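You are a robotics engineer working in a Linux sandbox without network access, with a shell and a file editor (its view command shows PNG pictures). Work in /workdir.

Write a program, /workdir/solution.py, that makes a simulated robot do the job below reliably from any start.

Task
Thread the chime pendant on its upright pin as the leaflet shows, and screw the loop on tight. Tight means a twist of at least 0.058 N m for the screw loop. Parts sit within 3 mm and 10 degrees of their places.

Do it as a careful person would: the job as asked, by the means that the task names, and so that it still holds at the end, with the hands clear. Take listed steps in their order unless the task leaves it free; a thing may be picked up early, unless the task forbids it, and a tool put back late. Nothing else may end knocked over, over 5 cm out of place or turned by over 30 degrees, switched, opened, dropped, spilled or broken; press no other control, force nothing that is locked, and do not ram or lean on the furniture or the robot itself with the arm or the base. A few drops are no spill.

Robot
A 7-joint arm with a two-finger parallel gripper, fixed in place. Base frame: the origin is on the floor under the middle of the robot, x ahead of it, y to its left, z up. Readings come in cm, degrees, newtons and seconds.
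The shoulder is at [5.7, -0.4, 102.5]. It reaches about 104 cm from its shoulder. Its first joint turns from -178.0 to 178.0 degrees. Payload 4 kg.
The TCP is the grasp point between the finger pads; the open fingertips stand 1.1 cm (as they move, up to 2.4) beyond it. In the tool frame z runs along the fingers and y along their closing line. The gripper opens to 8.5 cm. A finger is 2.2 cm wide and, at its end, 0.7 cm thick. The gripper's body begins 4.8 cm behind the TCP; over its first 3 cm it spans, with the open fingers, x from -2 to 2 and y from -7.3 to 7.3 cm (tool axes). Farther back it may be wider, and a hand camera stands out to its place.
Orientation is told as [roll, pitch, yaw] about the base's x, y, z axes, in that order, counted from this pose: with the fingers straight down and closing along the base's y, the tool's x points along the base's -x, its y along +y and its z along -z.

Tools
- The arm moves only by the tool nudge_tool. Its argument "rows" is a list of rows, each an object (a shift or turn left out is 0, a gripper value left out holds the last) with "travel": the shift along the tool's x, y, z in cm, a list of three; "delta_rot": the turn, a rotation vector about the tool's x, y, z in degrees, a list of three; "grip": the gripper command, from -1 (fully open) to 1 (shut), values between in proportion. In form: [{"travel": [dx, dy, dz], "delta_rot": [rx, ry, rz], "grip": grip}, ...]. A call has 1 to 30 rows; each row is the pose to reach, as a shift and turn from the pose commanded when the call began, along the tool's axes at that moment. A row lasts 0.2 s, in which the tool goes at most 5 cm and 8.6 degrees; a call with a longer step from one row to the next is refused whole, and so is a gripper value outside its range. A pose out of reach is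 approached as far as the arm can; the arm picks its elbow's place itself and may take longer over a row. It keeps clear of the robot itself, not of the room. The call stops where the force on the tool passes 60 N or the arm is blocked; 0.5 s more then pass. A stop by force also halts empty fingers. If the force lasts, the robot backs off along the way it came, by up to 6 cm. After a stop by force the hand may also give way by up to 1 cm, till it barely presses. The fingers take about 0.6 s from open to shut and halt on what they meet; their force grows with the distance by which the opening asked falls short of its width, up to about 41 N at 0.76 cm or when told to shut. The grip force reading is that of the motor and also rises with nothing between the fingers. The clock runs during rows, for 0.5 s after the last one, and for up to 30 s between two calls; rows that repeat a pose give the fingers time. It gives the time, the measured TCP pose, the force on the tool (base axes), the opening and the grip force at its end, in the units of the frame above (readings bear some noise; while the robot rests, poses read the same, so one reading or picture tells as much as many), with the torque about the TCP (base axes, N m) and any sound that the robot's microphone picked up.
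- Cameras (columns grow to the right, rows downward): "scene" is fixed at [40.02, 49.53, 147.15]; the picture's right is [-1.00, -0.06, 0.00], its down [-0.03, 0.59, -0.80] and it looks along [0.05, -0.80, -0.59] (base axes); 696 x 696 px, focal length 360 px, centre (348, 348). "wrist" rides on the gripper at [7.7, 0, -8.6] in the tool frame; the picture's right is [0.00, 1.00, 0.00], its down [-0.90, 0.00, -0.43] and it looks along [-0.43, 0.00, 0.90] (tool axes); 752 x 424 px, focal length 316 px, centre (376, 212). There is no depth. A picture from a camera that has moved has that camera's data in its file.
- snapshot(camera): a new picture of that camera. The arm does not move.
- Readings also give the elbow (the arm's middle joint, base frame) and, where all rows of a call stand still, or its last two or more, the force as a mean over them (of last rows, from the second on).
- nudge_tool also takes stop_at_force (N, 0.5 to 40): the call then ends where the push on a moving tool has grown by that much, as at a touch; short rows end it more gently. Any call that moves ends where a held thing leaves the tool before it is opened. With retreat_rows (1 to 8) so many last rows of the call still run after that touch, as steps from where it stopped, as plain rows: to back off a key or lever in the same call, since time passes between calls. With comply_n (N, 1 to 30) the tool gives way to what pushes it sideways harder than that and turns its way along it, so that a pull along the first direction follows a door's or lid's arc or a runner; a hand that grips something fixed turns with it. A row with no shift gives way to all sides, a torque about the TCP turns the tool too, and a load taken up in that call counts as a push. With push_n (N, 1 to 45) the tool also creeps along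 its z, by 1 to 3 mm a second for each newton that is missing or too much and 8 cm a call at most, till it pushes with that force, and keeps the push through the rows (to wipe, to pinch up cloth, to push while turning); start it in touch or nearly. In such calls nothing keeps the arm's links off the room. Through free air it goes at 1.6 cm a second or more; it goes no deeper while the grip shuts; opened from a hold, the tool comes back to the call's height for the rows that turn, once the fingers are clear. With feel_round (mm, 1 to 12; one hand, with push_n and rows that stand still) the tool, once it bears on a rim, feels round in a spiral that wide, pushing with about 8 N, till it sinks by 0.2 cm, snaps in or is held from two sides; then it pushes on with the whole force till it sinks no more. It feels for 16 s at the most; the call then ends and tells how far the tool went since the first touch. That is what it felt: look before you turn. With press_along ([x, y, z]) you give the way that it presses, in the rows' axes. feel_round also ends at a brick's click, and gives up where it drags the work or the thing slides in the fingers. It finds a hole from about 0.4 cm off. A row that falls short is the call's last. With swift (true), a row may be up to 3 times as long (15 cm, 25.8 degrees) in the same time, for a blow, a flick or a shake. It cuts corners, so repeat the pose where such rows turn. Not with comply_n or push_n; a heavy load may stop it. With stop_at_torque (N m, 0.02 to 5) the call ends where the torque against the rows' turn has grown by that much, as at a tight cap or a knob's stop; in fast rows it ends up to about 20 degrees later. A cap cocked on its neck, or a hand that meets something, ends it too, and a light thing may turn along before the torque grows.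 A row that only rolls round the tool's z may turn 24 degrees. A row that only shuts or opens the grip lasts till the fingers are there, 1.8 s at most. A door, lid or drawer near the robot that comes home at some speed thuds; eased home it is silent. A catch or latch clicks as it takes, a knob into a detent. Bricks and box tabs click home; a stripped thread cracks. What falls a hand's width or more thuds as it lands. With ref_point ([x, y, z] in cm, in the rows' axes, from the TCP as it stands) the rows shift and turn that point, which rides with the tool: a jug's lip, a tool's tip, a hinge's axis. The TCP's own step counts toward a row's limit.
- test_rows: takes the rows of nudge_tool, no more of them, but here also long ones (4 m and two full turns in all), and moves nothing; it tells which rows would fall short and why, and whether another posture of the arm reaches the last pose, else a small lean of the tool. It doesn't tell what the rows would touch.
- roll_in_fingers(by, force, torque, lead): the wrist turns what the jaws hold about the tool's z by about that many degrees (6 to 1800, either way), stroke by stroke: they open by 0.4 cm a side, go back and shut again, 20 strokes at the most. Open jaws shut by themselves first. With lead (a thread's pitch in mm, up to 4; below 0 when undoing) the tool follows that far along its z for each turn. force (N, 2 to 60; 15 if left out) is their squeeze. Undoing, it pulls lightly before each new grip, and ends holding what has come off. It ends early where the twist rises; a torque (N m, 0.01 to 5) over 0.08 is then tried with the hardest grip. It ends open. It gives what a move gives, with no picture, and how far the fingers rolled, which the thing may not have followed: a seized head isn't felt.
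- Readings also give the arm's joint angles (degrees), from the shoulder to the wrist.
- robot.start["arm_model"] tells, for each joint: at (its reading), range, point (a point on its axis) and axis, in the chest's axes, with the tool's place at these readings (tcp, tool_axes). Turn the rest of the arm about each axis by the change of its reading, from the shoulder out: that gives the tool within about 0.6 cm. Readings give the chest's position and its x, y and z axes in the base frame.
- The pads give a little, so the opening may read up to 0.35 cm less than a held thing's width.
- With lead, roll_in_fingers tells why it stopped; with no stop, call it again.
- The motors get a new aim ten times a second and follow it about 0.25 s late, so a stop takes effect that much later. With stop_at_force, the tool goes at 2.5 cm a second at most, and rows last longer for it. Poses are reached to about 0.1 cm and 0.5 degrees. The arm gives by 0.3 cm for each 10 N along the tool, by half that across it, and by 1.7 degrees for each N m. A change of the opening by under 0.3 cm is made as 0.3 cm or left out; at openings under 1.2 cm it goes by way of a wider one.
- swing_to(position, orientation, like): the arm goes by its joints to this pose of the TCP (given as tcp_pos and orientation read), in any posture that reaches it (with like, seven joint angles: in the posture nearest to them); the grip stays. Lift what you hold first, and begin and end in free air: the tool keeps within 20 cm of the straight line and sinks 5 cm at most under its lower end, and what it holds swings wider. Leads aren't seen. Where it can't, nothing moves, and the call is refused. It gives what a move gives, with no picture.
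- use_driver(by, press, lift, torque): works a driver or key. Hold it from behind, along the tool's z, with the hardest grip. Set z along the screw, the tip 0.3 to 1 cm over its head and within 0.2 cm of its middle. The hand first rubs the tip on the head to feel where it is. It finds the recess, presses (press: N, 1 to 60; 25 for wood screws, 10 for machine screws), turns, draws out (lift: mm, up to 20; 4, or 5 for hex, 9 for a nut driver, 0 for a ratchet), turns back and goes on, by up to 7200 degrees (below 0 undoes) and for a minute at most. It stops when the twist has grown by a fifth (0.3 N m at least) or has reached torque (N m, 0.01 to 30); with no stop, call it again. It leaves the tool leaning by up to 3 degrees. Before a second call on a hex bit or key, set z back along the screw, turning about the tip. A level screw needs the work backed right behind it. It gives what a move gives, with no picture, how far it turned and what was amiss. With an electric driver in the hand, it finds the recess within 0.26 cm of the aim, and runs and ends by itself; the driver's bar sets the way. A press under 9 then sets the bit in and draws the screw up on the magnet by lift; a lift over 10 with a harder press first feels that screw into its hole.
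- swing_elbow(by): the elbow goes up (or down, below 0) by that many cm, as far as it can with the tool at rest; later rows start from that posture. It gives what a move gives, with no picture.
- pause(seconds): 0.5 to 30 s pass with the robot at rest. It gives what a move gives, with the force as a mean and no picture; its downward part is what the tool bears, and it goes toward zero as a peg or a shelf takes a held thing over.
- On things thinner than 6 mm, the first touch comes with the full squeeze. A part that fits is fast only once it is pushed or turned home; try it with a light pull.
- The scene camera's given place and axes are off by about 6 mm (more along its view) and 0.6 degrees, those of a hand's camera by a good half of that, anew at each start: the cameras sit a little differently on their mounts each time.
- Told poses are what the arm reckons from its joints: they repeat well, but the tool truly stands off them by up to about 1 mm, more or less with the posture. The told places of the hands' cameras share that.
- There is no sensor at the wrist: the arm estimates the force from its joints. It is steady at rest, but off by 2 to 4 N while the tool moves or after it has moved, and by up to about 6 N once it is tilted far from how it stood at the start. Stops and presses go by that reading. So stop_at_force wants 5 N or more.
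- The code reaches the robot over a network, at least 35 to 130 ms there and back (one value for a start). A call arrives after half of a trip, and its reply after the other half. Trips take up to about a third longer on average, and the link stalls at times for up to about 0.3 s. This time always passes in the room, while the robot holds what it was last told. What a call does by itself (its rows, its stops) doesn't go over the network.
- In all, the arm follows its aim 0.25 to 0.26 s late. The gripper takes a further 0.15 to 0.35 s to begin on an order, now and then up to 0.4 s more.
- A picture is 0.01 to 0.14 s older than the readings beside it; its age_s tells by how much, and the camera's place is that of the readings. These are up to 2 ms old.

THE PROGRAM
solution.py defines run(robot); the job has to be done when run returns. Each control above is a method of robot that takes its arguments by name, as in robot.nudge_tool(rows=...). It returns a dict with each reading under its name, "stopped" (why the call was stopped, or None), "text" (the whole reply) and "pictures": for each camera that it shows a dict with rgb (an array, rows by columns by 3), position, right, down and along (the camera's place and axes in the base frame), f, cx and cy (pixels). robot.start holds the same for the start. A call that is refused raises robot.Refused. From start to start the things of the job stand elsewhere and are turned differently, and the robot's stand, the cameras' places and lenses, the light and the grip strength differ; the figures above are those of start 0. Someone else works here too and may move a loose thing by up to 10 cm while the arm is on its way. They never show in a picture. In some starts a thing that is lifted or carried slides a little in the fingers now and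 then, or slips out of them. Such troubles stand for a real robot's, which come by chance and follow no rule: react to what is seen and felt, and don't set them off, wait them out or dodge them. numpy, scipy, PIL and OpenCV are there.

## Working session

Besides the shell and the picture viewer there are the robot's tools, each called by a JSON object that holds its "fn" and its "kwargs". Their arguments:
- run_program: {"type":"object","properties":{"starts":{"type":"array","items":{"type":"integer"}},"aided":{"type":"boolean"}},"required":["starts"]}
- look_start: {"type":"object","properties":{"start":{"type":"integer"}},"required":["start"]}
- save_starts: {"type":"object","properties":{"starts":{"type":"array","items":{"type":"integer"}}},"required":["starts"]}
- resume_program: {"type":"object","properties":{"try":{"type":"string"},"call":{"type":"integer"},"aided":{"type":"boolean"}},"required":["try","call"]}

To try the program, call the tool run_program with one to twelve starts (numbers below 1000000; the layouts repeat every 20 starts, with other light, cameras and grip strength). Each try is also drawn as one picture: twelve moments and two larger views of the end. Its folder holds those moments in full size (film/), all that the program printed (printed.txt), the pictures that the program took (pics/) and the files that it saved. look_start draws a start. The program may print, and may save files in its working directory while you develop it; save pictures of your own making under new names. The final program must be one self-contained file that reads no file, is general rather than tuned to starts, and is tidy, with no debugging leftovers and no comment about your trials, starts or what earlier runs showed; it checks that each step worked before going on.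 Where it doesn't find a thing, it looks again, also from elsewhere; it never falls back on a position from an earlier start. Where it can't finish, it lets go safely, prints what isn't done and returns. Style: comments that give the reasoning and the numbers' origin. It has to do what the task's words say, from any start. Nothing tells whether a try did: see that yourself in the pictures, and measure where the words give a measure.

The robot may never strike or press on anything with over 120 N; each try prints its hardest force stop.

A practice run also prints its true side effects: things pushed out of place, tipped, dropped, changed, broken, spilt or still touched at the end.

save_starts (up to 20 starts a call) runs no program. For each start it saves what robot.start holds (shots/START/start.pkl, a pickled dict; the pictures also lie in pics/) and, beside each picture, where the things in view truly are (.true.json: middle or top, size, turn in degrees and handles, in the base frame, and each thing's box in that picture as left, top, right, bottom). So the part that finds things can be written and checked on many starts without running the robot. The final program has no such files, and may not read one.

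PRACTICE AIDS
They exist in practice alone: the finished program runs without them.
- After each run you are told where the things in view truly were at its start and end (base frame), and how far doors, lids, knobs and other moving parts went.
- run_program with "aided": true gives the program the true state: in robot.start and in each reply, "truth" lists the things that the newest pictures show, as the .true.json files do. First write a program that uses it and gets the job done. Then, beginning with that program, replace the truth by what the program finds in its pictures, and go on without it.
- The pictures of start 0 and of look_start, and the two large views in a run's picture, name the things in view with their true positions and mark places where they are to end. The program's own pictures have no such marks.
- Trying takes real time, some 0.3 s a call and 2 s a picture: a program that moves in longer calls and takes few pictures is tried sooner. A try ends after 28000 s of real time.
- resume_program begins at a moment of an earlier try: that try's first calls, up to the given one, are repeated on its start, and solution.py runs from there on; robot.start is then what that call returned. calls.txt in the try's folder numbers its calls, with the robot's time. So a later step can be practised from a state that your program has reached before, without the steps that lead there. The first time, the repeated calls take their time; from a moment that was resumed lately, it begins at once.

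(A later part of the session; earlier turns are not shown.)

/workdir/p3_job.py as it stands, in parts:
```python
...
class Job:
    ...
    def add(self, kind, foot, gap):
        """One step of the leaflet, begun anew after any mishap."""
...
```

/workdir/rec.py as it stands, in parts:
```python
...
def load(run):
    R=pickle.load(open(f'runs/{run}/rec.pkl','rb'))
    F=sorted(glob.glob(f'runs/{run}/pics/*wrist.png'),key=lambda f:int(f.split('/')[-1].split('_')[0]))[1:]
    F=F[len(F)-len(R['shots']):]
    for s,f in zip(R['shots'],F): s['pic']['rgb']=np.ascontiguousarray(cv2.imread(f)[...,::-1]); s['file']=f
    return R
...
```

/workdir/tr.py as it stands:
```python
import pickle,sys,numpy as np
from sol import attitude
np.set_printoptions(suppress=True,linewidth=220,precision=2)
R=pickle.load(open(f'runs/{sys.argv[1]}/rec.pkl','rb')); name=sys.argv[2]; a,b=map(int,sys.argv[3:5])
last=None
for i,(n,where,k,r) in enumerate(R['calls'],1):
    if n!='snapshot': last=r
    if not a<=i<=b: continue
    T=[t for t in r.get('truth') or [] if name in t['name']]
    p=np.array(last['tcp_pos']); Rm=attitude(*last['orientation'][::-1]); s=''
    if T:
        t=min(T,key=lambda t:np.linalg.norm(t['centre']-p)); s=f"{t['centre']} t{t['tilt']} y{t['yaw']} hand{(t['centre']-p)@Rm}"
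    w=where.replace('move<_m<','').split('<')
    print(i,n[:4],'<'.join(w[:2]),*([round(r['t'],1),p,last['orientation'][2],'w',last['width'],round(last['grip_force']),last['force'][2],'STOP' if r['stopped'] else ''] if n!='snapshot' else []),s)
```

{"fn": "run_program", "kwargs": {"starts": [15,16,17], "aided": true}}

```text
start 15: the program ran to its end; ended at 691 s after 417 calls; force stops 0; side effects: chime ball on the floor; picture: runs/020_start15/film.png
truly, at the start (base frame, cm): carnelian bead middle [55.0, -2.0, 92.3], turned -90.0 degrees; fluted spacer middle [55.0, -18.0, 92.1], turned -90.0 degrees; pierced dome middle [64.5, 0.0, 92.6], turned -90.0 degrees; chime ball middle [55.0, 8.5, 92.6], turned -90.0 degrees; gilt band middle [64.5, 8.5, 92.3], turned -90.0 degrees; pierced dome middle [64.5, -20.0, 92.6], turned -90.0 degrees; turquoise bead middle [60.9, -28.5, 92.4], turned -90.0 degrees; lapis bead middle [55.0, 3.2, 92.3], turned -90.0 degrees; fluted spacer middle [55.0, -28.5, 92.1], turned -90.0 degrees; carnelian bead middle [66.7, -28.5, 92.3], turned -90.0 degrees; screw loop middle [54.3, -10.0, 93.0], turned -90.0 degrees; pendant pin middle [60.5, -10.0, 96.8], turned -90.0 degrees; medium doming die middle [81.0, 17.0, 92.6], turned -90.0 degrees; bead board middle [60.5, -10.0, 91.4], turned -90.0 degrees; medium ball punch middle [81.0, 36.6, 95.5], turned -90.0 degrees; small ball punch middle [81.0, 41.8, 95.3], turned -90.0 degrees
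truly, at the end (base frame, cm): pierced dome middle [60.5, -10.0, 95.3], turned 24.0 degrees; gilt band middle [64.5, 8.5, 92.3], turned -90.0 degrees; pierced dome middle [64.5, -20.0, 92.6], turned -90.0 degrees; turquoise bead middle [60.9, -28.5, 92.4], turned -90.0 degrees; lapis bead middle [55.0, 3.2, 92.3], turned -98.0 degrees; carnelian bead middle [66.7, -28.5, 92.3], turned -90.0 degrees; screw loop middle [54.3, -10.0, 93.0], turned -90.0 degrees; pendant pin middle [60.5, -10.0, 96.8], turned -90.0 degrees; bead board middle [60.5, -10.0, 91.4], turned -90.0 degrees; medium doming die middle [81.0, 17.0, 92.6], turned -90.0 degrees; pendant leaflet middle [79.5, -9.2, 102.0], turned -90.0 degrees; medium ball punch middle [81.0, 36.6, 95.5], turned -90.0 degrees; small ball punch middle [81.0, 41.8, 95.3], turned -90.0 degrees
Step 1, carnelian bead: dropped on purpose.
Step 1, carnelian bead: it has to be set down for a better grip.
Step 1, carnelian bead: it does not slide down the pin.
Step 1, carnelian bead: it has to be set down for a better grip.
Step 1, carnelian bead: it does not slide down the pin.
Step 2, fluted spacer: dropped on purpose.
Step 3, pierced dome (cup): dropped on purpose.
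Step 3, pierced dome (cup): it does not slide down the pin.
Step 4, chime ball: dropped on purpose.
Stopped: the chime ball lies where the fingers can not take it. Not done: chime ball, gilt band, pierced dome (cap), fluted spacer, turquoise bead, lapis bead, fluted spacer, carnelian bead, screw loop

start 16: the program ran to its end; ended at 600 s after 380 calls; force stops 0; side effects: none; picture: runs/020_start16/film.png
truly, at the start (base frame, cm): carnelian bead middle [45.0, -2.0, 92.3], turned -90.0 degrees; fluted spacer middle [45.0, -18.0, 92.1], turned -90.0 degrees; pierced dome middle [54.5, 0.0, 92.6], turned -90.0 degrees; chime ball middle [45.0, 8.5, 92.6], turned -90.0 degrees; gilt band middle [54.5, 8.5, 92.3], turned -90.0 degrees; pierced dome middle [54.5, -20.0, 92.6], turned -90.0 degrees; fluted spacer middle [45.0, -23.2, 92.1], turned -90.0 degrees; turquoise bead middle [50.9, -28.5, 92.4], turned -90.0 degrees; lapis bead middle [45.0, 3.2, 92.3], turned -90.0 degrees; fluted spacer middle [45.0, -28.5, 92.1], turned -90.0 degrees; carnelian bead middle [56.7, -28.5, 92.3], turned -90.0 degrees; screw loop middle [44.3, -10.0, 93.0], turned -90.0 degrees; pendant pin middle [50.5, -10.0, 96.8], turned -90.0 degrees; bead board middle [50.5, -10.0, 91.4], turned -90.0 degrees; pendant leaflet middle [69.5, -9.2, 102.0], turned -90.0 degrees; medium doming die middle [71.0, 17.0, 92.6], turned -90.0 degrees
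truly, at the end (base frame, cm): carnelian bead middle [45.0, -2.0, 92.3], turned -90.0 degrees; fluted spacer middle [49.0, 5.7, 91.9], turned -82.0 degrees; pierced dome middle [54.5, 0.0, 92.6], turned -90.0 degrees; chime ball middle [45.0, 8.5, 92.6], turned -90.0 degrees; gilt band middle [54.5, 8.5, 92.3], turned -90.0 degrees; pierced dome middle [54.6, -20.0, 92.6], turned -90.0 degrees; fluted spacer middle [45.0, -23.2, 92.1], turned -90.0 degrees; turquoise bead middle [50.9, -28.5, 92.4], turned -90.0 degrees; lapis bead middle [45.0, 3.2, 92.3], turned -90.0 degrees; fluted spacer middle [45.0, -28.5, 92.1], turned -90.0 degrees; carnelian bead middle [50.5, -10.0, 93.6], turned 15.0 degrees; screw loop middle [44.3, -10.0, 93.0], turned -90.0 degrees; pendant pin middle [50.5, -10.0, 96.8], turned -90.0 degrees; bead board middle [50.5, -10.0, 91.4], turned -90.0 degrees; pendant leaflet middle [69.5, -9.2, 102.0], turned -90.0 degrees; medium doming die middle [71.0, 17.0, 92.6], turned -90.0 degrees
truly, parts that move: spark button slides from 0 (shut) to 5 (open) mm: -0 at the start, -0 to -0 on the way, -0 at the end; sweeps drawer slides from 0 (shut) to 260 (open) mm: 0 at the start, 0 to 0 on the way, 0 at the end; gas knob turns from 0 (shut) to 90 (open) degrees: 0 at the start, 0 to 0 on the way, 0 at the end
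Step 1, carnelian bead: dropped on purpose.
Step 1, carnelian bead: it does not slide down the pin.
Step 2, fluted spacer: dropped on purpose.
Step 2, fluted spacer: it is not where it was.
Step 2, fluted spacer: it is not where it was.
Step 2, fluted spacer: it is not where it was.
Step 2, fluted spacer: it has to be set down for a better grip.
Step 2, fluted spacer: it is not where it was.
Step 2, fluted spacer: it is not where it was.
Step 2, fluted spacer: it is not where it was.
Step 2, fluted spacer: it is not where it was.
Stopped: the fluted spacer could not be brought to its place. Not done: fluted spacer, pierced dome (cup), chime ball, gilt band, pierced dome (cap), fluted spacer, turquoise bead, lapis bead, fluted spacer, carnelian bead, screw loop

start 17: the program ran to its end; ended at 588 s after 363 calls; force stops 0; side effects: none; picture: runs/020_start17/film.png
truly, at the start (base frame, cm): carnelian bead middle [45.0, 3.0, 92.3], turned -90.0 degrees; fluted spacer middle [45.0, -13.0, 92.1], turned -90.0 degrees; pierced dome middle [54.5, 5.0, 92.6], turned -90.0 degrees; chime ball middle [45.0, 13.5, 92.6], turned -90.0 degrees; gilt band middle [54.5, 13.5, 92.3], turned -90.0 degrees; pierced dome middle [54.5, -15.0, 92.6], turned -90.0 degrees; fluted spacer middle [45.0, -18.2, 92.1], turned -90.0 degrees; turquoise bead middle [50.9, -23.5, 92.4], turned -90.0 degrees; lapis bead middle [45.0, 8.2, 92.3], turned -90.0 degrees; fluted spacer middle [45.0, -23.5, 92.1], turned -90.0 degrees; carnelian bead middle [56.7, -23.5, 92.3], turned -90.0 degrees; screw loop middle [44.3, -5.0, 93.0], turned -90.0 degrees; pendant pin middle [50.5, -5.0, 96.8], turned -90.0 degrees
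truly, at the end (base frame, cm): carnelian bead middle [50.5, -5.0, 93.6], turned -16.0 degrees; pierced dome middle [54.5, 5.0, 92.6], turned -90.0 degrees; chime ball middle [45.0, 13.5, 92.6], turned -90.0 degrees; gilt band middle [54.5, -19.8, 91.6], turned 25.0 degrees; pierced dome middle [54.5, -15.0, 92.6], turned -90.0 degrees; fluted spacer middle [45.0, -18.2, 92.1], turned -90.0 degrees; turquoise bead middle [50.9, -23.5, 92.4], turned -90.0 degrees; lapis bead middle [45.0, 8.2, 92.3], turned -90.0 degrees; fluted spacer middle [45.0, -23.5, 92.1], turned -90.0 degrees; carnelian bead middle [56.7, -23.5, 92.3], turned -90.0 degrees; screw loop middle [44.3, -5.0, 93.0], turned -90.0 degrees; pendant pin middle [50.5, -5.0, 96.8], turned -90.0 degrees; bead board middle [50.5, -5.0, 91.4], turned -90.0 degrees; pendant leaflet middle [69.5, -4.2, 102.0], turned -90.0 degrees; binding wire spool middle [71.0, -27.5, 92.5], turned -90.0 degrees; silver ring middle [69.3, -36.3, 90.6], turned -90.0 degrees
Step 1, carnelian bead: dropped on purpose.
Step 1, carnelian bead: it has to be set down for a better grip.
Step 1, carnelian bead: it is not where it was.
Step 2, fluted spacer: dropped on purpose.
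Step 2, fluted spacer: it has to be set down for a better grip.
Step 2, fluted spacer: it is not where it was.
Step 2, fluted spacer: something is in the way of the fingers.
Step 2, fluted spacer: it is not where it was.
Step 2, fluted spacer: it is not where it was.
Step 2, fluted spacer: something is in the way of the fingers.
Step 2, fluted spacer: it is not where it was.
Step 2, fluted spacer: it is not where it was.
Stopped: the fluted spacer could not be brought to its place. Not done: fluted spacer, pierced dome (cup), chime ball, gilt band, pierced dome (cap), fluted spacer, turquoise bead, lapis bead, fluted spacer, carnelian bead, screw loop
```

```bash
cd /workdir && for s in 15 16 17; do echo == $s; tail -n +2 runs/020_start$s/log.txt | grep -v '^$' | sed 's/move<_m<//; s/the push on the tool.*//; s/stopped in row/row/' | cut -c1-260; done
```

```text
== 15
plan 0.3 20 0 0.0 hover rnelian bead [ 0.   -0.02] 1.76 grip [ 0.01 -0.02  2.11] 1.56 1.27 18 
MISHAP 36 dropped on purpose
seat -0.43 0.66 False
seat -0.82 0.58 False
seat -0.49 0.65 False
seat -0.79 0.71 False
found carnelian bead [55.17 -6.93 91.84] 89 [0.78 0.62 0.02] 1.52
plan 0.3 100 0 0.0 hover rnelian bead [0.   0.15] 1.5 grip [-0.16 -0.03  2.03] 1.05 1.27 21 
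MISHAP 60 it has to be set down for a better grip
found carnelian bead [60.24  3.7  91.83] 89 [ 0.89 -0.46  0.02] 1.44
plan 0.3 149 0 0.0 hover rnelian bead [-0.14  0.07] 1.67 grip [-0.04 -0.01  2.02] 1.62 1.25 20 slide 0.00 pitch 89 tip [0.03 0.17 0.12] 1.14 slide 0.00   stop 99 feel<slide_down<add [60.17, -8.07, 102.67] [-1.7, -4.2, -0.2] 1.25 row 2: the force on the tool ch
  stop 101 feel<slide_down<add [60.18, -7.9, 102.52] [-1.6, -3.4, -0.4] 1.25 row 3: the force on the tool changed by as much a
  stop 103 feel<slide_down<add [60.1, -7.95, 102.0] [-2.2, -3.8, 1.7] 1.25 row 4: the force on the tool changed by as much a
  stop 105 feel<slide_down<add [60.15, -8.0, 101.98] [-1.1, -2.8, 1.1] 1.25 row 3: the force on the tool changed by as much a
MISHAP 105 it does not slide down the pin
found carnelian bead [60.09  3.46 91.85] 88 [-0.08  1.    0.04] 1.52
plan 0.3 270 0 0.0 hover rnelian bead [-0.06 -0.12] 1.61 grip [-0.14 -0.05  2.03] 1.24 1.25 19 slide 0.00 pitch 89 tip [0.   0.15 0.13] 1.15 slide 0.00 seat -1.01 0.49 False
seat -0.71 0.67 False
seat -0.41 0.66 False
seat -0.69 0.72 False
found carnelian bead [59.27 -6.87 91.84] 90 [-1.   -0.01  0.  ] 1.41
plan 0.26 99 25 0.0 hover rnelian bead [-0.01 -0.02] 1.49 grip [-0.03 -0.09  2.48] 1.32 0.89 33 
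MISHAP 177 it has to be set down for a better grip
found carnelian bead [60.07  3.82 91.85] 88 [0.98 0.17 0.04] 1.47
plan 0.3 186 0 0.0 hover rnelian bead [-0.17  0.  ] 1.63 grip [-0.01 -0.02  2.02] 1.39 1.25 19 slide 0.00 pitch 90 tip [0.01 0.22 0.14] 1.13 slide 0.00   stop 218 feel<slide_down<add [60.22, -8.0, 102.62] [-3.0, -2.4, 1.3] 1.25 row 2: the force on the tool cha
  stop 220 feel<slide_down<add [60.3, -7.78, 102.59] [-1.9, -3.1, 1.2] 1.25 row 3: the force on the tool changed by as much a
MISHAP 220 it does not slide down the pin
found carnelian bead [60.08  3.68 91.9 ] 87 [-0.09  0.99  0.05] 1.48
plan 0.3 270 0 0.0 hover rnelian bead [-0.03 -0.1 ] 1.61 grip [ 0.02 -0.01  2.01] 1.41 1.25 19 slide 0.00 pitch 88 tip [-0.    0.22  0.17] 1.1 slide 0.00 seat -0.23 1.38 True
plan 0.3 20 0 0.0 hover luted spacer [-0.01 -0.  ] 1.79 grip [0.09 0.   2.17] 1.57 1.37 20 
MISHAP 279 dropped on purpose
found fluted spacer [ 56.84 -24.18  91.55] 12 [0.15 0.15 0.98] 1.76
plan 0.25 180 0 0.0 hover luted spacer [-0.11  0.17] 1.78 grip [-0.02 -0.03  2.4 ] 1.57 1.37 20 slide 0.00 pitch 0 tip [0.02 0.05 0.  ] 1.14 slide 0.00 seat 0.39 1.31 True
plan 0.3 20 0 0.0 hover d dome (cup) [-0.07 -0.03] 1.67 grip [-0.   -0.04  2.38] 1.24 4.08 19 
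MISHAP 320 dropped on purpose
found pierced dome (cup) [63.33 -4.13 91.95] 0 [-0. -0.  1.] 1.48
plan 0.3 30 0 0.0 hover d dome (cup) [0.11 0.03] 1.19 grip [-0.09 -0.03  2.37] 0.88 4.08 18 slide 0.00 pitch 0 tip [0.06 0.07 0.  ] 1.48 slide 0.00   stop 347 feel<slide_down<add [60.37, -10.66, 99.91] [-0.3, -3.1, -0.2] 4.08 row 12: the force on the tool chan
  stop 349 feel<slide_down<add [60.48, -10.7, 98.75] [-1.4, -3.6, -0.2] 4.08 row 6: the force on the tool changed by as much a
  short 350 [ 60.5 -10.1  99.1] [ 60.5  -10.53  99.04] [0.0, 0.4, 79.2] [-22.8, 38.3, -24.1, 65.3, 15.4, 79.4, -100.2]
  stop 351 feel<slide_down<add [60.41, -10.57, 98.65] [-1.4, -2.1, -0.1] 4.08 row 4: the force on the tool changed by as much a
MISHAP 351 it does not slide down the pin
  stop 356 feel<put_down<recover<add [61.07, 2.86, 94.56] [-1.2, -2.1, 1.0] 4.08 row 9: the force on the tool changed by as much a
  stop 358 feel<put_down<recover<add [61.07, 2.88, 94.54] [-1.5, 0.1, 3.2] 4.08 row 5: the force on the tool changed by as much a
found pierced dome (cup) [60.92  4.94 91.95] 1 [ 0.01 -0.01  1.  ] 1.48
plan 0.3 20 0 0.0 hover d dome (cup) [0.13 0.05] 1.3 grip [-0.08 -0.06  2.42] 0.9 4.08 20 slide 0.00 pitch 0 tip [0.04 0.03 0.  ] 1.2 slide 0.00   stop 386 feel<slide_down<add [60.46, -10.04, 97.87] [-1.4, 3.4, 0.0] 4.08 row 17: the force on the tool changed b
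seat 0.2 1.56 True
plan 0.3 20 0 0.0 hover chime ball [0.02 0.01] 1.73 grip [0.02 0.04 2.1 ] 1.04 1.56 20 
MISHAP 401 dropped on purpose
found chime ball [62.6   8.49 91.72] 22 [ 0.37 -0.08  0.93] 0.84
== 16
plan 0.3 20 0 0.0 hover rnelian bead [ 0.04 -0.02] 1.61 grip [ 0.02 -0.03  2.13] 1.19 1.29 19 
MISHAP 56 dropped on purpose
found carnelian bead [ 50.99 -22.77  91.75] 2 [-0.02 -0.01  1.  ] 1.69
plan 0.3 27 0 0.0 hover rnelian bead [ 0.22 -0.  ] 1.61 grip [-0.15 -0.03  2.28] 0.98 1.29 16 slide -0.02 pitch 0 tip [ 0.01 -0.04  0.  ] 1.28 slide -0.02   stop 84 feel<slide_down<add [50.47, -10.25, 104.51] [0.4, -0.7, 0.6] 1.29 row 2: the force on the tool 
  stop 86 feel<slide_down<add [50.46, -10.13, 104.15] [0.9, 0.1, 1.5] 1.23 row 4: the force on the tool changed by as much a
  stop 88 feel<slide_down<add [50.46, -10.3, 103.83] [0.7, 0.0, 0.0] 1.23 row 3: the force on the tool changed by as much a
seat -0.81 0.52 False
seat -1.5 0.38 False
seat -1.14 0.59 False
seat -0.64 0.43 False
found carnelian bead [ 47.01 -18.26  91.77] 30 [-0.49 -0.11  0.87] 1.39
plan 0.22 30 0 0.0 hover rnelian bead [ 0.13 -0.02] 1.34 grip [ 0.35 -0.12  2.02] 0.89 0.87 39 slide -0.04 pitch 31 tip [-0.06 -0.05  0.13] 0.8 slide -0.04   stop 140 feel<slide_down<add [50.64, -8.74, 104.17] [-1.1, 1.5, 1.8] 0.87 row 2: the force on the tool
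  stop 142 feel<slide_down<add [50.53, -8.68, 104.21] [0.3, 0.6, 3.3] 0.87 row 3: the force on the tool changed by as much a
MISHAP 142 it does not slide down the pin
found carnelian bead [48.83  5.39 91.84] 89 [0.99 0.14 0.03] 1.4
plan 0.3 180 0 0.0 hover rnelian bead [-0.15 -0.  ] 1.52   stop 165 feel<pick<add [48.68, 5.37, 93.57] [0.1, 1.5, 3.0] 2.52 row 6: the force on the tool changed by as much a
grip [ 0.01 -0.01  2.01] 1.32 1.23 15 slide -0.02 pitch 86 tip [-0.04 -0.01  0.14] 0.59 slide -0.02 seat 0.02 1.42 True
plan 0.3 20 0 0.0 hover luted spacer [ 0.02 -0.  ] 1.7 grip [-0.01 -0.03  2.23] 1.58 1.41 17 
MISHAP 198 dropped on purpose
found fluted spacer [ 46.75 -15.36  91.46] 5 [0.08 0.06 1.  ] 1.71
plan 0.3 20 0 0.0 hover luted spacer [0.18 0.01] 1.7 grip [-0.17 -0.04  2.41] 1.58 1.41 17 slide -0.08 pitch 0 tip [-0.01 -0.    0.  ] 1.33 slide -0.08 seat -0.56 1.27 False
seat -0.99 1.49 False
seat -0.7 1.36 False
seat -0.51 1.31 False
found fluted spacer [ 51.76 -19.09  92.47] 81 [0.03 0.99 0.16] 1.24
plan 0.3 170 0 0.75 hover luted spacer [0.31 0.01] 1.25 
MISHAP 259 it is not where it was
found fluted spacer [ 51.73 -19.08  92.45] 81 [0.02 0.99 0.16] 1.24
plan 0.3 170 0 0.75 hover luted spacer [ 0.31 -0.01] 1.2 
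MISHAP 274 it is not where it was
found fluted spacer [ 51.74 -19.1   92.47] 81 [0.04 0.99 0.15] 1.24
plan 0.3 170 0 0.75 hover luted spacer [ 0.35 -0.  ] 1.14 
MISHAP 289 it is not where it was
found fluted spacer [ 51.73 -19.1   92.47] 81 [0.03 0.99 0.16] 1.24
plan 0.3 170 0 0.75 hover luted spacer [0.29 0.02] 1.14 grip [1.22 0.07 1.9 ] 0.45 0.51 37 
MISHAP 309 it has to be set down for a better grip
  stop 315 feel<put_down<recover<add [48.85, 6.78, 94.37] [-0.8, 0.2, 2.4] 0.51 row 6: the force on the tool changed by as much a
  stop 317 feel<put_down<recover<add [48.83, 6.85, 94.35] [-1.1, -0.6, 0.7] 0.51 row 5: the force on the tool changed by as much a
found fluted spacer [49.05  5.62 91.97] 88 [0.99 0.13 0.04] 1.16
plan 0.3 180 0 0.0 hover luted spacer [-0.36  0.04] 1.16 
MISHAP 333 it is not where it was
found fluted spacer [49.07  5.65 91.93] 88 [0.99 0.15 0.03] 1.21
plan 0.3 180 0 0.0 hover luted spacer [-0.37  0.04] 1.22 
MISHAP 348 it is not where it was
found fluted spacer [49.05  5.64 91.98] 88 [0.99 0.16 0.03] 1.21
plan 0.3 180 0 0.0 hover luted spacer [-0.36  0.07] 1.15 
MISHAP 364 it is not where it was
found fluted spacer [49.05  5.64 91.99] 88 [0.99 0.13 0.03] 1.19
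plan 0.3 180 0 0.0 hover luted spacer [-0.37  0.02] 1.16 
MISHAP 379 it is not where it was
== 17
plan 0.3 20 0 0.0 hover rnelian bead [-0.    0.01] 1.74 grip [-0.02 -0.    2.08] 1.18 1.27 18 
MISHAP 36 dropped on purpose
seat -0.52 0.47 False
seat -0.94 0.35 False
seat -0.66 0.42 False
seat -0.82 0.37 False
found carnelian bead [47.74 -0.68 91.71] 6 [-0.02 -0.1   0.99] 1.73
plan 0.27 69 12 0.0 hover rnelian bead [0.05 0.11] 1.76   stop 61 feel<pick<add [47.92, -0.1, 93.74] [2.0, 0.0, 1.6] 2.55 row 5: the force on the tool changed by as much a
grip [-0.05 -0.01  2.45] 1.44 1.27 17 
MISHAP 63 it has to be set down for a better grip
found carnelian bead [49.71  9.44 91.68] 4 [-0.03 -0.07  1.  ] 1.74
plan 0.3 20 0 0.0 hover rnelian bead [ 0.05 -0.1 ] 0.11 
MISHAP 86 it is not where it was
found carnelian bead [51.    0.79 91.63] 5 [-0.06 -0.07  1.  ] 1.72
plan 0.3 20 0 0.0 hover rnelian bead [0.14 0.05] 1.73 grip [ 0.01 -0.02  2.24] 1.21 1.27 17 slide 0.00 pitch 0 tip [0.03 0.01 0.  ] 1.35 slide 0.00 seat 0.26 1.43 True
plan 0.3 18 0 0.0 hover luted spacer [-0.02  0.04] 1.71 grip [0.03 0.01 2.21] 1.51 1.4 19 
MISHAP 136 dropped on purpose
found fluted spacer [ 45.85 -10.65  91.5 ] 6 [0.09 0.03 1.  ] 1.73
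plan 0.3 60 0 0.0 hover luted spacer [0.14 0.1 ] 1.66   stop 151 feel<pick<add [46.06, -10.56, 93.56] [-0.5, -1.7, 0.0] 2.65 row 4: the force on the tool changed by as much a
grip [-0.06  0.01  2.43] 1.41 1.4 19 slide 0.00 pitch 0 tip [0.03 0.01 0.  ] 1.33 slide 0.00 seat -0.46 1.35 False
seat -0.51 1.58 False
seat -0.38 1.4 False
seat -0.78 1.26 False
found fluted spacer [54.77 15.43 92.7 ] 69 [0.16 0.92 0.36] 0.95
plan 0.13 340 -40 0.75 hover luted spacer [-0.02 -0.03] 0.83 grip [ 1.41 -0.02  1.5 ] 0.3 0.36 40 
MISHAP 219 it has to be set down for a better grip
  stop 225 travel<approach<carry<_c<put_down<recover<add [49.77, -18.31, 110.43] [1.8, 0.7, -1.9] 0.0 row 24: the held thing left the tool; the command
found fluted spacer [ 56.35 -19.5   92.1 ] 70 [0.93 0.14 0.35] 1.04
plan 0.3 210 0 0.0 hover luted spacer [-0.38  0.21] 0.7 
MISHAP 248 it is not where it was
found fluted spacer [ 56.09 -18.67  91.98] 71 [0.77 0.54 0.33] 0.98
plan 0.3 110 0 0.0 hover luted spacer [-0.03  0.24] 1.06   stop 265 feel<pick<add [56.06, -18.46, 94.42] [-1.2, 0.0, 1.0] 2.65 row 3: the force on the tool changed by as much a
  stop 267 feel<pick<add [56.11, -18.44, 94.44] [-0.6, -0.3, -0.3] 2.65 row 4: the force on the tool changed by as much a
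MISHAP 267 something is in the way of the fingers
found fluted spacer [ 56.28 -19.22  92.09] 69 [0.89 0.29 0.36] 1.0
plan 0.3 219 0 0.0 hover luted spacer [-0.32 -0.12] 0.67 
MISHAP 298 it is not where it was
found fluted spacer [ 56.4  -19.79  92.1 ] 71 [0.94 0.03 0.33] 1.05
plan 0.3 200 0 0.0 hover luted spacer [-0.45  0.55] 0.65 
MISHAP 313 it is not where it was
found fluted spacer [ 56.01 -18.62  92.07] 70 [0.76 0.56 0.34] 0.98
plan 0.3 110 0 0.0 hover luted spacer [0.1  0.18] 0.98   stop 330 feel<pick<add [56.08, -18.5, 94.48] [1.1, 0.7, 0.6] 2.55 row 3: the force on the tool changed by as much a
  stop 332 feel<pick<add [56.12, -18.41, 94.47] [1.8, -0.3, 0.5] 2.55 row 3: the force on the tool changed by as much a
MISHAP 332 something is in the way of the fingers
found fluted spacer [ 56.4  -19.61  92.07] 69 [0.93 0.11 0.35] 1.03
plan 0.3 208 0 0.0 hover luted spacer [-0.32  0.04] 0.6 
MISHAP 347 it is not where it was
found fluted spacer [ 55.47 -18.12  92.11] 72 [0.54 0.78 0.31] 0.93
plan 0.3 101 0 -0.75 hover luted spacer [0.5 0. ] 1.02 
MISHAP 362 it is not where it was
```

```bash
cd /workdir && python - <<'E'
import pickle,glob,numpy as np
S=set()
for f in sorted(glob.glob('runs/020_start*/rec.pkl'))+['runs/016_start3/rec.pkl']:
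    R=pickle.load(open(f,'rb'))
    for s in R['shots']:
        for t in s['truth'] or []:
            if t['foot_top_z'][0]<91.8 and any(k in t['name'] for k in ('bead','spacer','ball','dome','band','loop')) and 'punch' not in t['name']: S.add((t['name'],tuple(t['foot_top_z']),t['centre'][2],t['tilt']))
for s in sorted(S): print(s)
E
python tr.py 020_start15 "ball" 398 417 | cut -c1-150;  python tr.py 020_start16 "spacer" 218 240 | cut -c1-150
```

```text
398 nudg travel<withdraw 658.4 [55.05  8.52 95.97] 30.1 w 1.56 20 0.6  [55.0, 8.5, 93.8] t0 y-90.0 hand[0.06 0.   2.17]
399 nudg travel<rise 660.0 [ 55.03   8.47 106.41] 30.1 w 1.56 20 -0.7  [55.0, 8.5, 104.3] t0 y-90.0 hand[0.01 0.04 2.11]
400 nudg _c<thread 662.0 [ 58.78  -4.68 106.44] 29.9 w 2.57 0 0.8  [49.7, 4.3, 90.8] t79 y71.0 hand[-0.66 12.23 16.05]
401 nudg travel<_c 663.6 [ 58.81  -4.64 106.45] 29.8 w 2.57 0 0.5  [43.8, 7.2, 2.1] t100 y107.0 hand[  6.78  17.73 104.37]
402 nudg tour<look 665.3 [ 61.35  -3.4  106.37] 24.8 w 8.52 0 0.4  [46.3, 11.1, 0.8] t114 y9.0 hand[  7.21  19.84 105.53]
403 snap picture<tour 
404 nudg tour<look 667.7 [ 54.7   -2.63 106.39] 60.0 w 8.52 0 0.8  
405 snap picture<tour 
406 nudg tour<look 670.2 [ 59.15  -9.58 106.42] 25.1 w 8.52 0 1.0  
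407 snap picture<tour 
408 nudg tour<look 673.9 [ 54.16  -3.77 106.5 ] 114.9 w 8.52 0 0.7  
409 snap picture<tour 
410 nudg tour<look 682.4 [ 64.72  10.29 106.41] 38.7 w 8.52 0 0.0  [81.0, 36.6, 95.5] t180 y-90.0 hand[-29.14  10.39  10.92]
411 snap picture<tour [81.0, 36.6, 95.5] t180 y-90.0 hand[-29.14  10.39  10.92]
412 nudg tour<look 684.8 [ 58.08   9.59 106.41] 73.4 w 8.52 0 -0.2  [81.0, 36.6, 95.5] t180 y-90.0 hand[-29.42  -8.15  21.01]
413 snap picture<tour [81.0, 36.6, 95.5] t180 y-90.0 hand[-29.42  -8.15  21.01]
414 nudg tour<look 687.3 [ 64.12   3.83 106.4 ] 39.0 w 8.52 0 0.9  [81.0, 36.6, 95.5] t180 y-90.0 hand[-28.72   7.65  24.38]
415 snap picture<tour [81.0, 36.6, 95.5] t180 y-90.0 hand[-28.72   7.65  24.38]
416 nudg tour<look 691.0 [ 57.93   8.3  106.44] 128.6 w 8.52 0 0.4  [81.0, 36.6, 95.5] t180 y-90.0 hand[ -7.71 -31.67  19.76]
417 snap picture<tour [81.0, 36.6, 95.5] t180 y-90.0 hand[ -7.71 -31.67  19.76]
218 nudg travel<withdraw 345.8 [ 46.97 -15.38  94.69] -0.6 w 1.41 17 0.5  [46.8, -15.4, 92.6] t3 y-79.0 hand[ 0.17 -0.03  2.09]
219 nudg travel<rise 347.6 [ 46.93 -15.33 106.37] -0.6 w 1.41 17 1.3  [46.8, -15.3, 104.3] t3 y-79.0 hand[0.13 0.02 2.07]
220 nudg travel<rise 348.7 [ 46.93 -15.33 106.35] -0.6 w 1.41 17 1.4  [46.8, -15.3, 104.3] t3 y-79.0 hand[0.13 0.02 2.05]
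221 nudg travel<approach 352.1 [ 50.48 -10.02 106.52] 77.0 w 1.41 17 -0.2  [50.5, -10.1, 104.5] t3 y-1.0 hand[ 0.07 -0.04  2.02]
222 snap picture<view [50.5, -10.1, 104.5] t3 y-1.0 hand[ 0.07 -0.04  2.02]
223 nudg travel<settle 353.4 [ 50.5  -10.18 105.26] 77.0 w 1.41 18 2.0  [50.5, -10.3, 103.2] t3 y-1.0 hand[ 0.11 -0.03  2.06]
224 nudg settle<thread 354.7 [ 50.46 -10.15 105.3 ] 77.0 w 1.41 17 1.7  [50.4, -10.3, 103.2] t3 y-1.0 hand[0.16 0.02 2.1 ]
225 nudg feel<thread 356.8 [ 50.51 -10.17 104.62] 77.0 w 1.41 18 5.6  [50.5, -10.3, 102.6] t3 y-1.0 hand[ 0.13 -0.02  2.02]
226 snap picture<view [50.5, -10.3, 102.6] t3 y-1.0 hand[ 0.13 -0.02  2.02]
227 nudg feel<slide_down 360.7 [ 50.45 -10.18  97.81] 77.4 w 1.35 18 1.0  [50.4, -10.4, 96.1] t67 y-9.0 hand[ 0.22 -0.01  1.71]
228 nudg grip<release 361.8 [ 50.46 -10.13  97.81] 77.4 w 1.95 0 0.7  [51.5, -19.0, 91.9] t87 y166.0 hand[ 8.41 -2.97  5.93]
229 nudg travel<rise 363.4 [ 50.44 -10.15 106.39] 77.4 w 1.95 0 0.4  [51.9, -19.0, 91.9] t90 y-6.0 hand[ 8.27 -3.38 14.51]
230 snap picture<view [51.9, -19.0, 91.9] t90 y-6.0 hand[ 8.27 -3.38 14.51]
231 nudg travel<rise 364.6 [ 50.44 -10.15 106.37] 77.4 w 1.95 0 0.5  [51.9, -19.0, 91.9] t90 y-6.0 hand[ 8.27 -3.41 14.49]
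232 nudg tour<seated 366.9 [ 53.48  -8.11 106.46] 32.3 w 8.52 0 2.4  [51.9, -19.0, 91.9] t90 y-6.0 hand[ 7.18 -8.31 14.58]
233 snap picture<tour [51.9, -19.0, 91.9] t90 y-6.0 hand[ 7.18 -8.31 14.58]
234 nudg tour<seated 369.4 [ 51.32  -6.52 106.43] 77.1 w 8.52 0 0.2  [51.9, -19.0, 91.9] t90 y-6.0 hand[12.09 -3.35 14.49]
235 snap picture<tour 
236 nudg tour<seated 371.8 [ 48.64  -7.04 106.42] 122.3 w 8.52 0 2.2  
237 snap picture<tour [45.0, -23.2, 92.1] t0 y-90.0 hand[11.71 11.74 14.3 ]
238 nudg tour<look 375.8 [ 53.06  -9.16 106.34] 17.5 w 8.52 0 0.7  [45.0, -23.2, 92.1] t0 y-90.0 hand[ 11.86 -10.99  14.26]
239 snap picture<tour [51.9, -19.0, 91.9] t90 y-6.0 hand[ 4.01 -9.06 14.44]
240 nudg tour<look 378.0 [ 46.7   -7.41 106.44] 52.3 w 8.52 0 0.4  [51.9, -19.0, 91.9] t90 y-6.0 hand[ 8.86 -6.56 15.85]Traceback (most recent call last):
  File "<stdin>", line 7, in <module>
KeyError: 'foot_top_z'
```

```bash
cd /workdir && python - <<'E'
import pickle,glob,numpy as np
S=set()
for f in sorted(glob.glob('runs/020_start*/rec.pkl'))+['runs/016_start3/rec.pkl']:
    R=pickle.load(open(f,'rb'))
    for s in R['shots']:
        for t in s['truth'] or []:
            if t.get('foot_top_z',[99])[0]<91.8 and any(k in t['name'] for k in ('bead','spacer','ball','dome','band','loop')) and 'punch' not in t['name']: S.add((t['name'],tuple(t['foot_top_z']),t['centre'][2],t['tilt']))
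for s in sorted(S): print(s)
E
```

```text
('bead board', (90.0, 92.9), 91.4, 0)
('carnelian bead', (90.9, 92.7), 91.8, 90)
('carnelian bead', (91.0, 92.7), 91.8, 89)
('carnelian bead', (91.0, 92.7), 91.8, 90)
('carnelian bead', (91.0, 92.9), 92.0, 74)
('carnelian bead', (91.1, 92.6), 91.8, 90)
('carnelian bead', (91.1, 92.9), 92.0, 90)
('carnelian bead', (91.2, 92.1), 91.6, 0)
('carnelian bead', (91.2, 92.1), 91.7, 1)
('carnelian bead', (91.2, 92.5), 91.8, 90)
('carnelian bead', (91.3, 92.3), 91.8, 5)
('chime ball', (89.7, 91.9), 90.8, 90)
('chime ball', (89.8, 91.7), 90.8, 90)
('chime ball', (90.8, 93.1), 92.0, 66)
('chime ball', (90.8, 93.1), 92.0, 114)
('chime ball', (90.9, 93.1), 92.0, 68)
('chime ball', (90.9, 93.2), 92.1, 120)
('fluted spacer', (89.8, 91.6), 90.7, 90)
('fluted spacer', (90.0, 91.4), 90.7, 90)
('fluted spacer', (90.9, 92.9), 91.9, 90)
('fluted spacer', (91.1, 92.7), 91.9, 90)
('fluted spacer', (91.2, 91.7), 91.4, 0)
('fluted spacer', (91.2, 91.7), 91.5, 1)
('fluted spacer', (91.2, 92.6), 91.9, 90)
('fluted spacer', (91.3, 91.8), 91.5, 1)
('fluted spacer', (91.3, 91.8), 91.5, 3)
('gilt band', (91.2, 92.1), 91.6, 0)
('pierced dome', (91.1, 92.9), 92.0, 178)
('pierced dome', (91.2, 92.7), 91.9, 180)
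('pierced dome', (91.2, 92.8), 92.0, 178)
```

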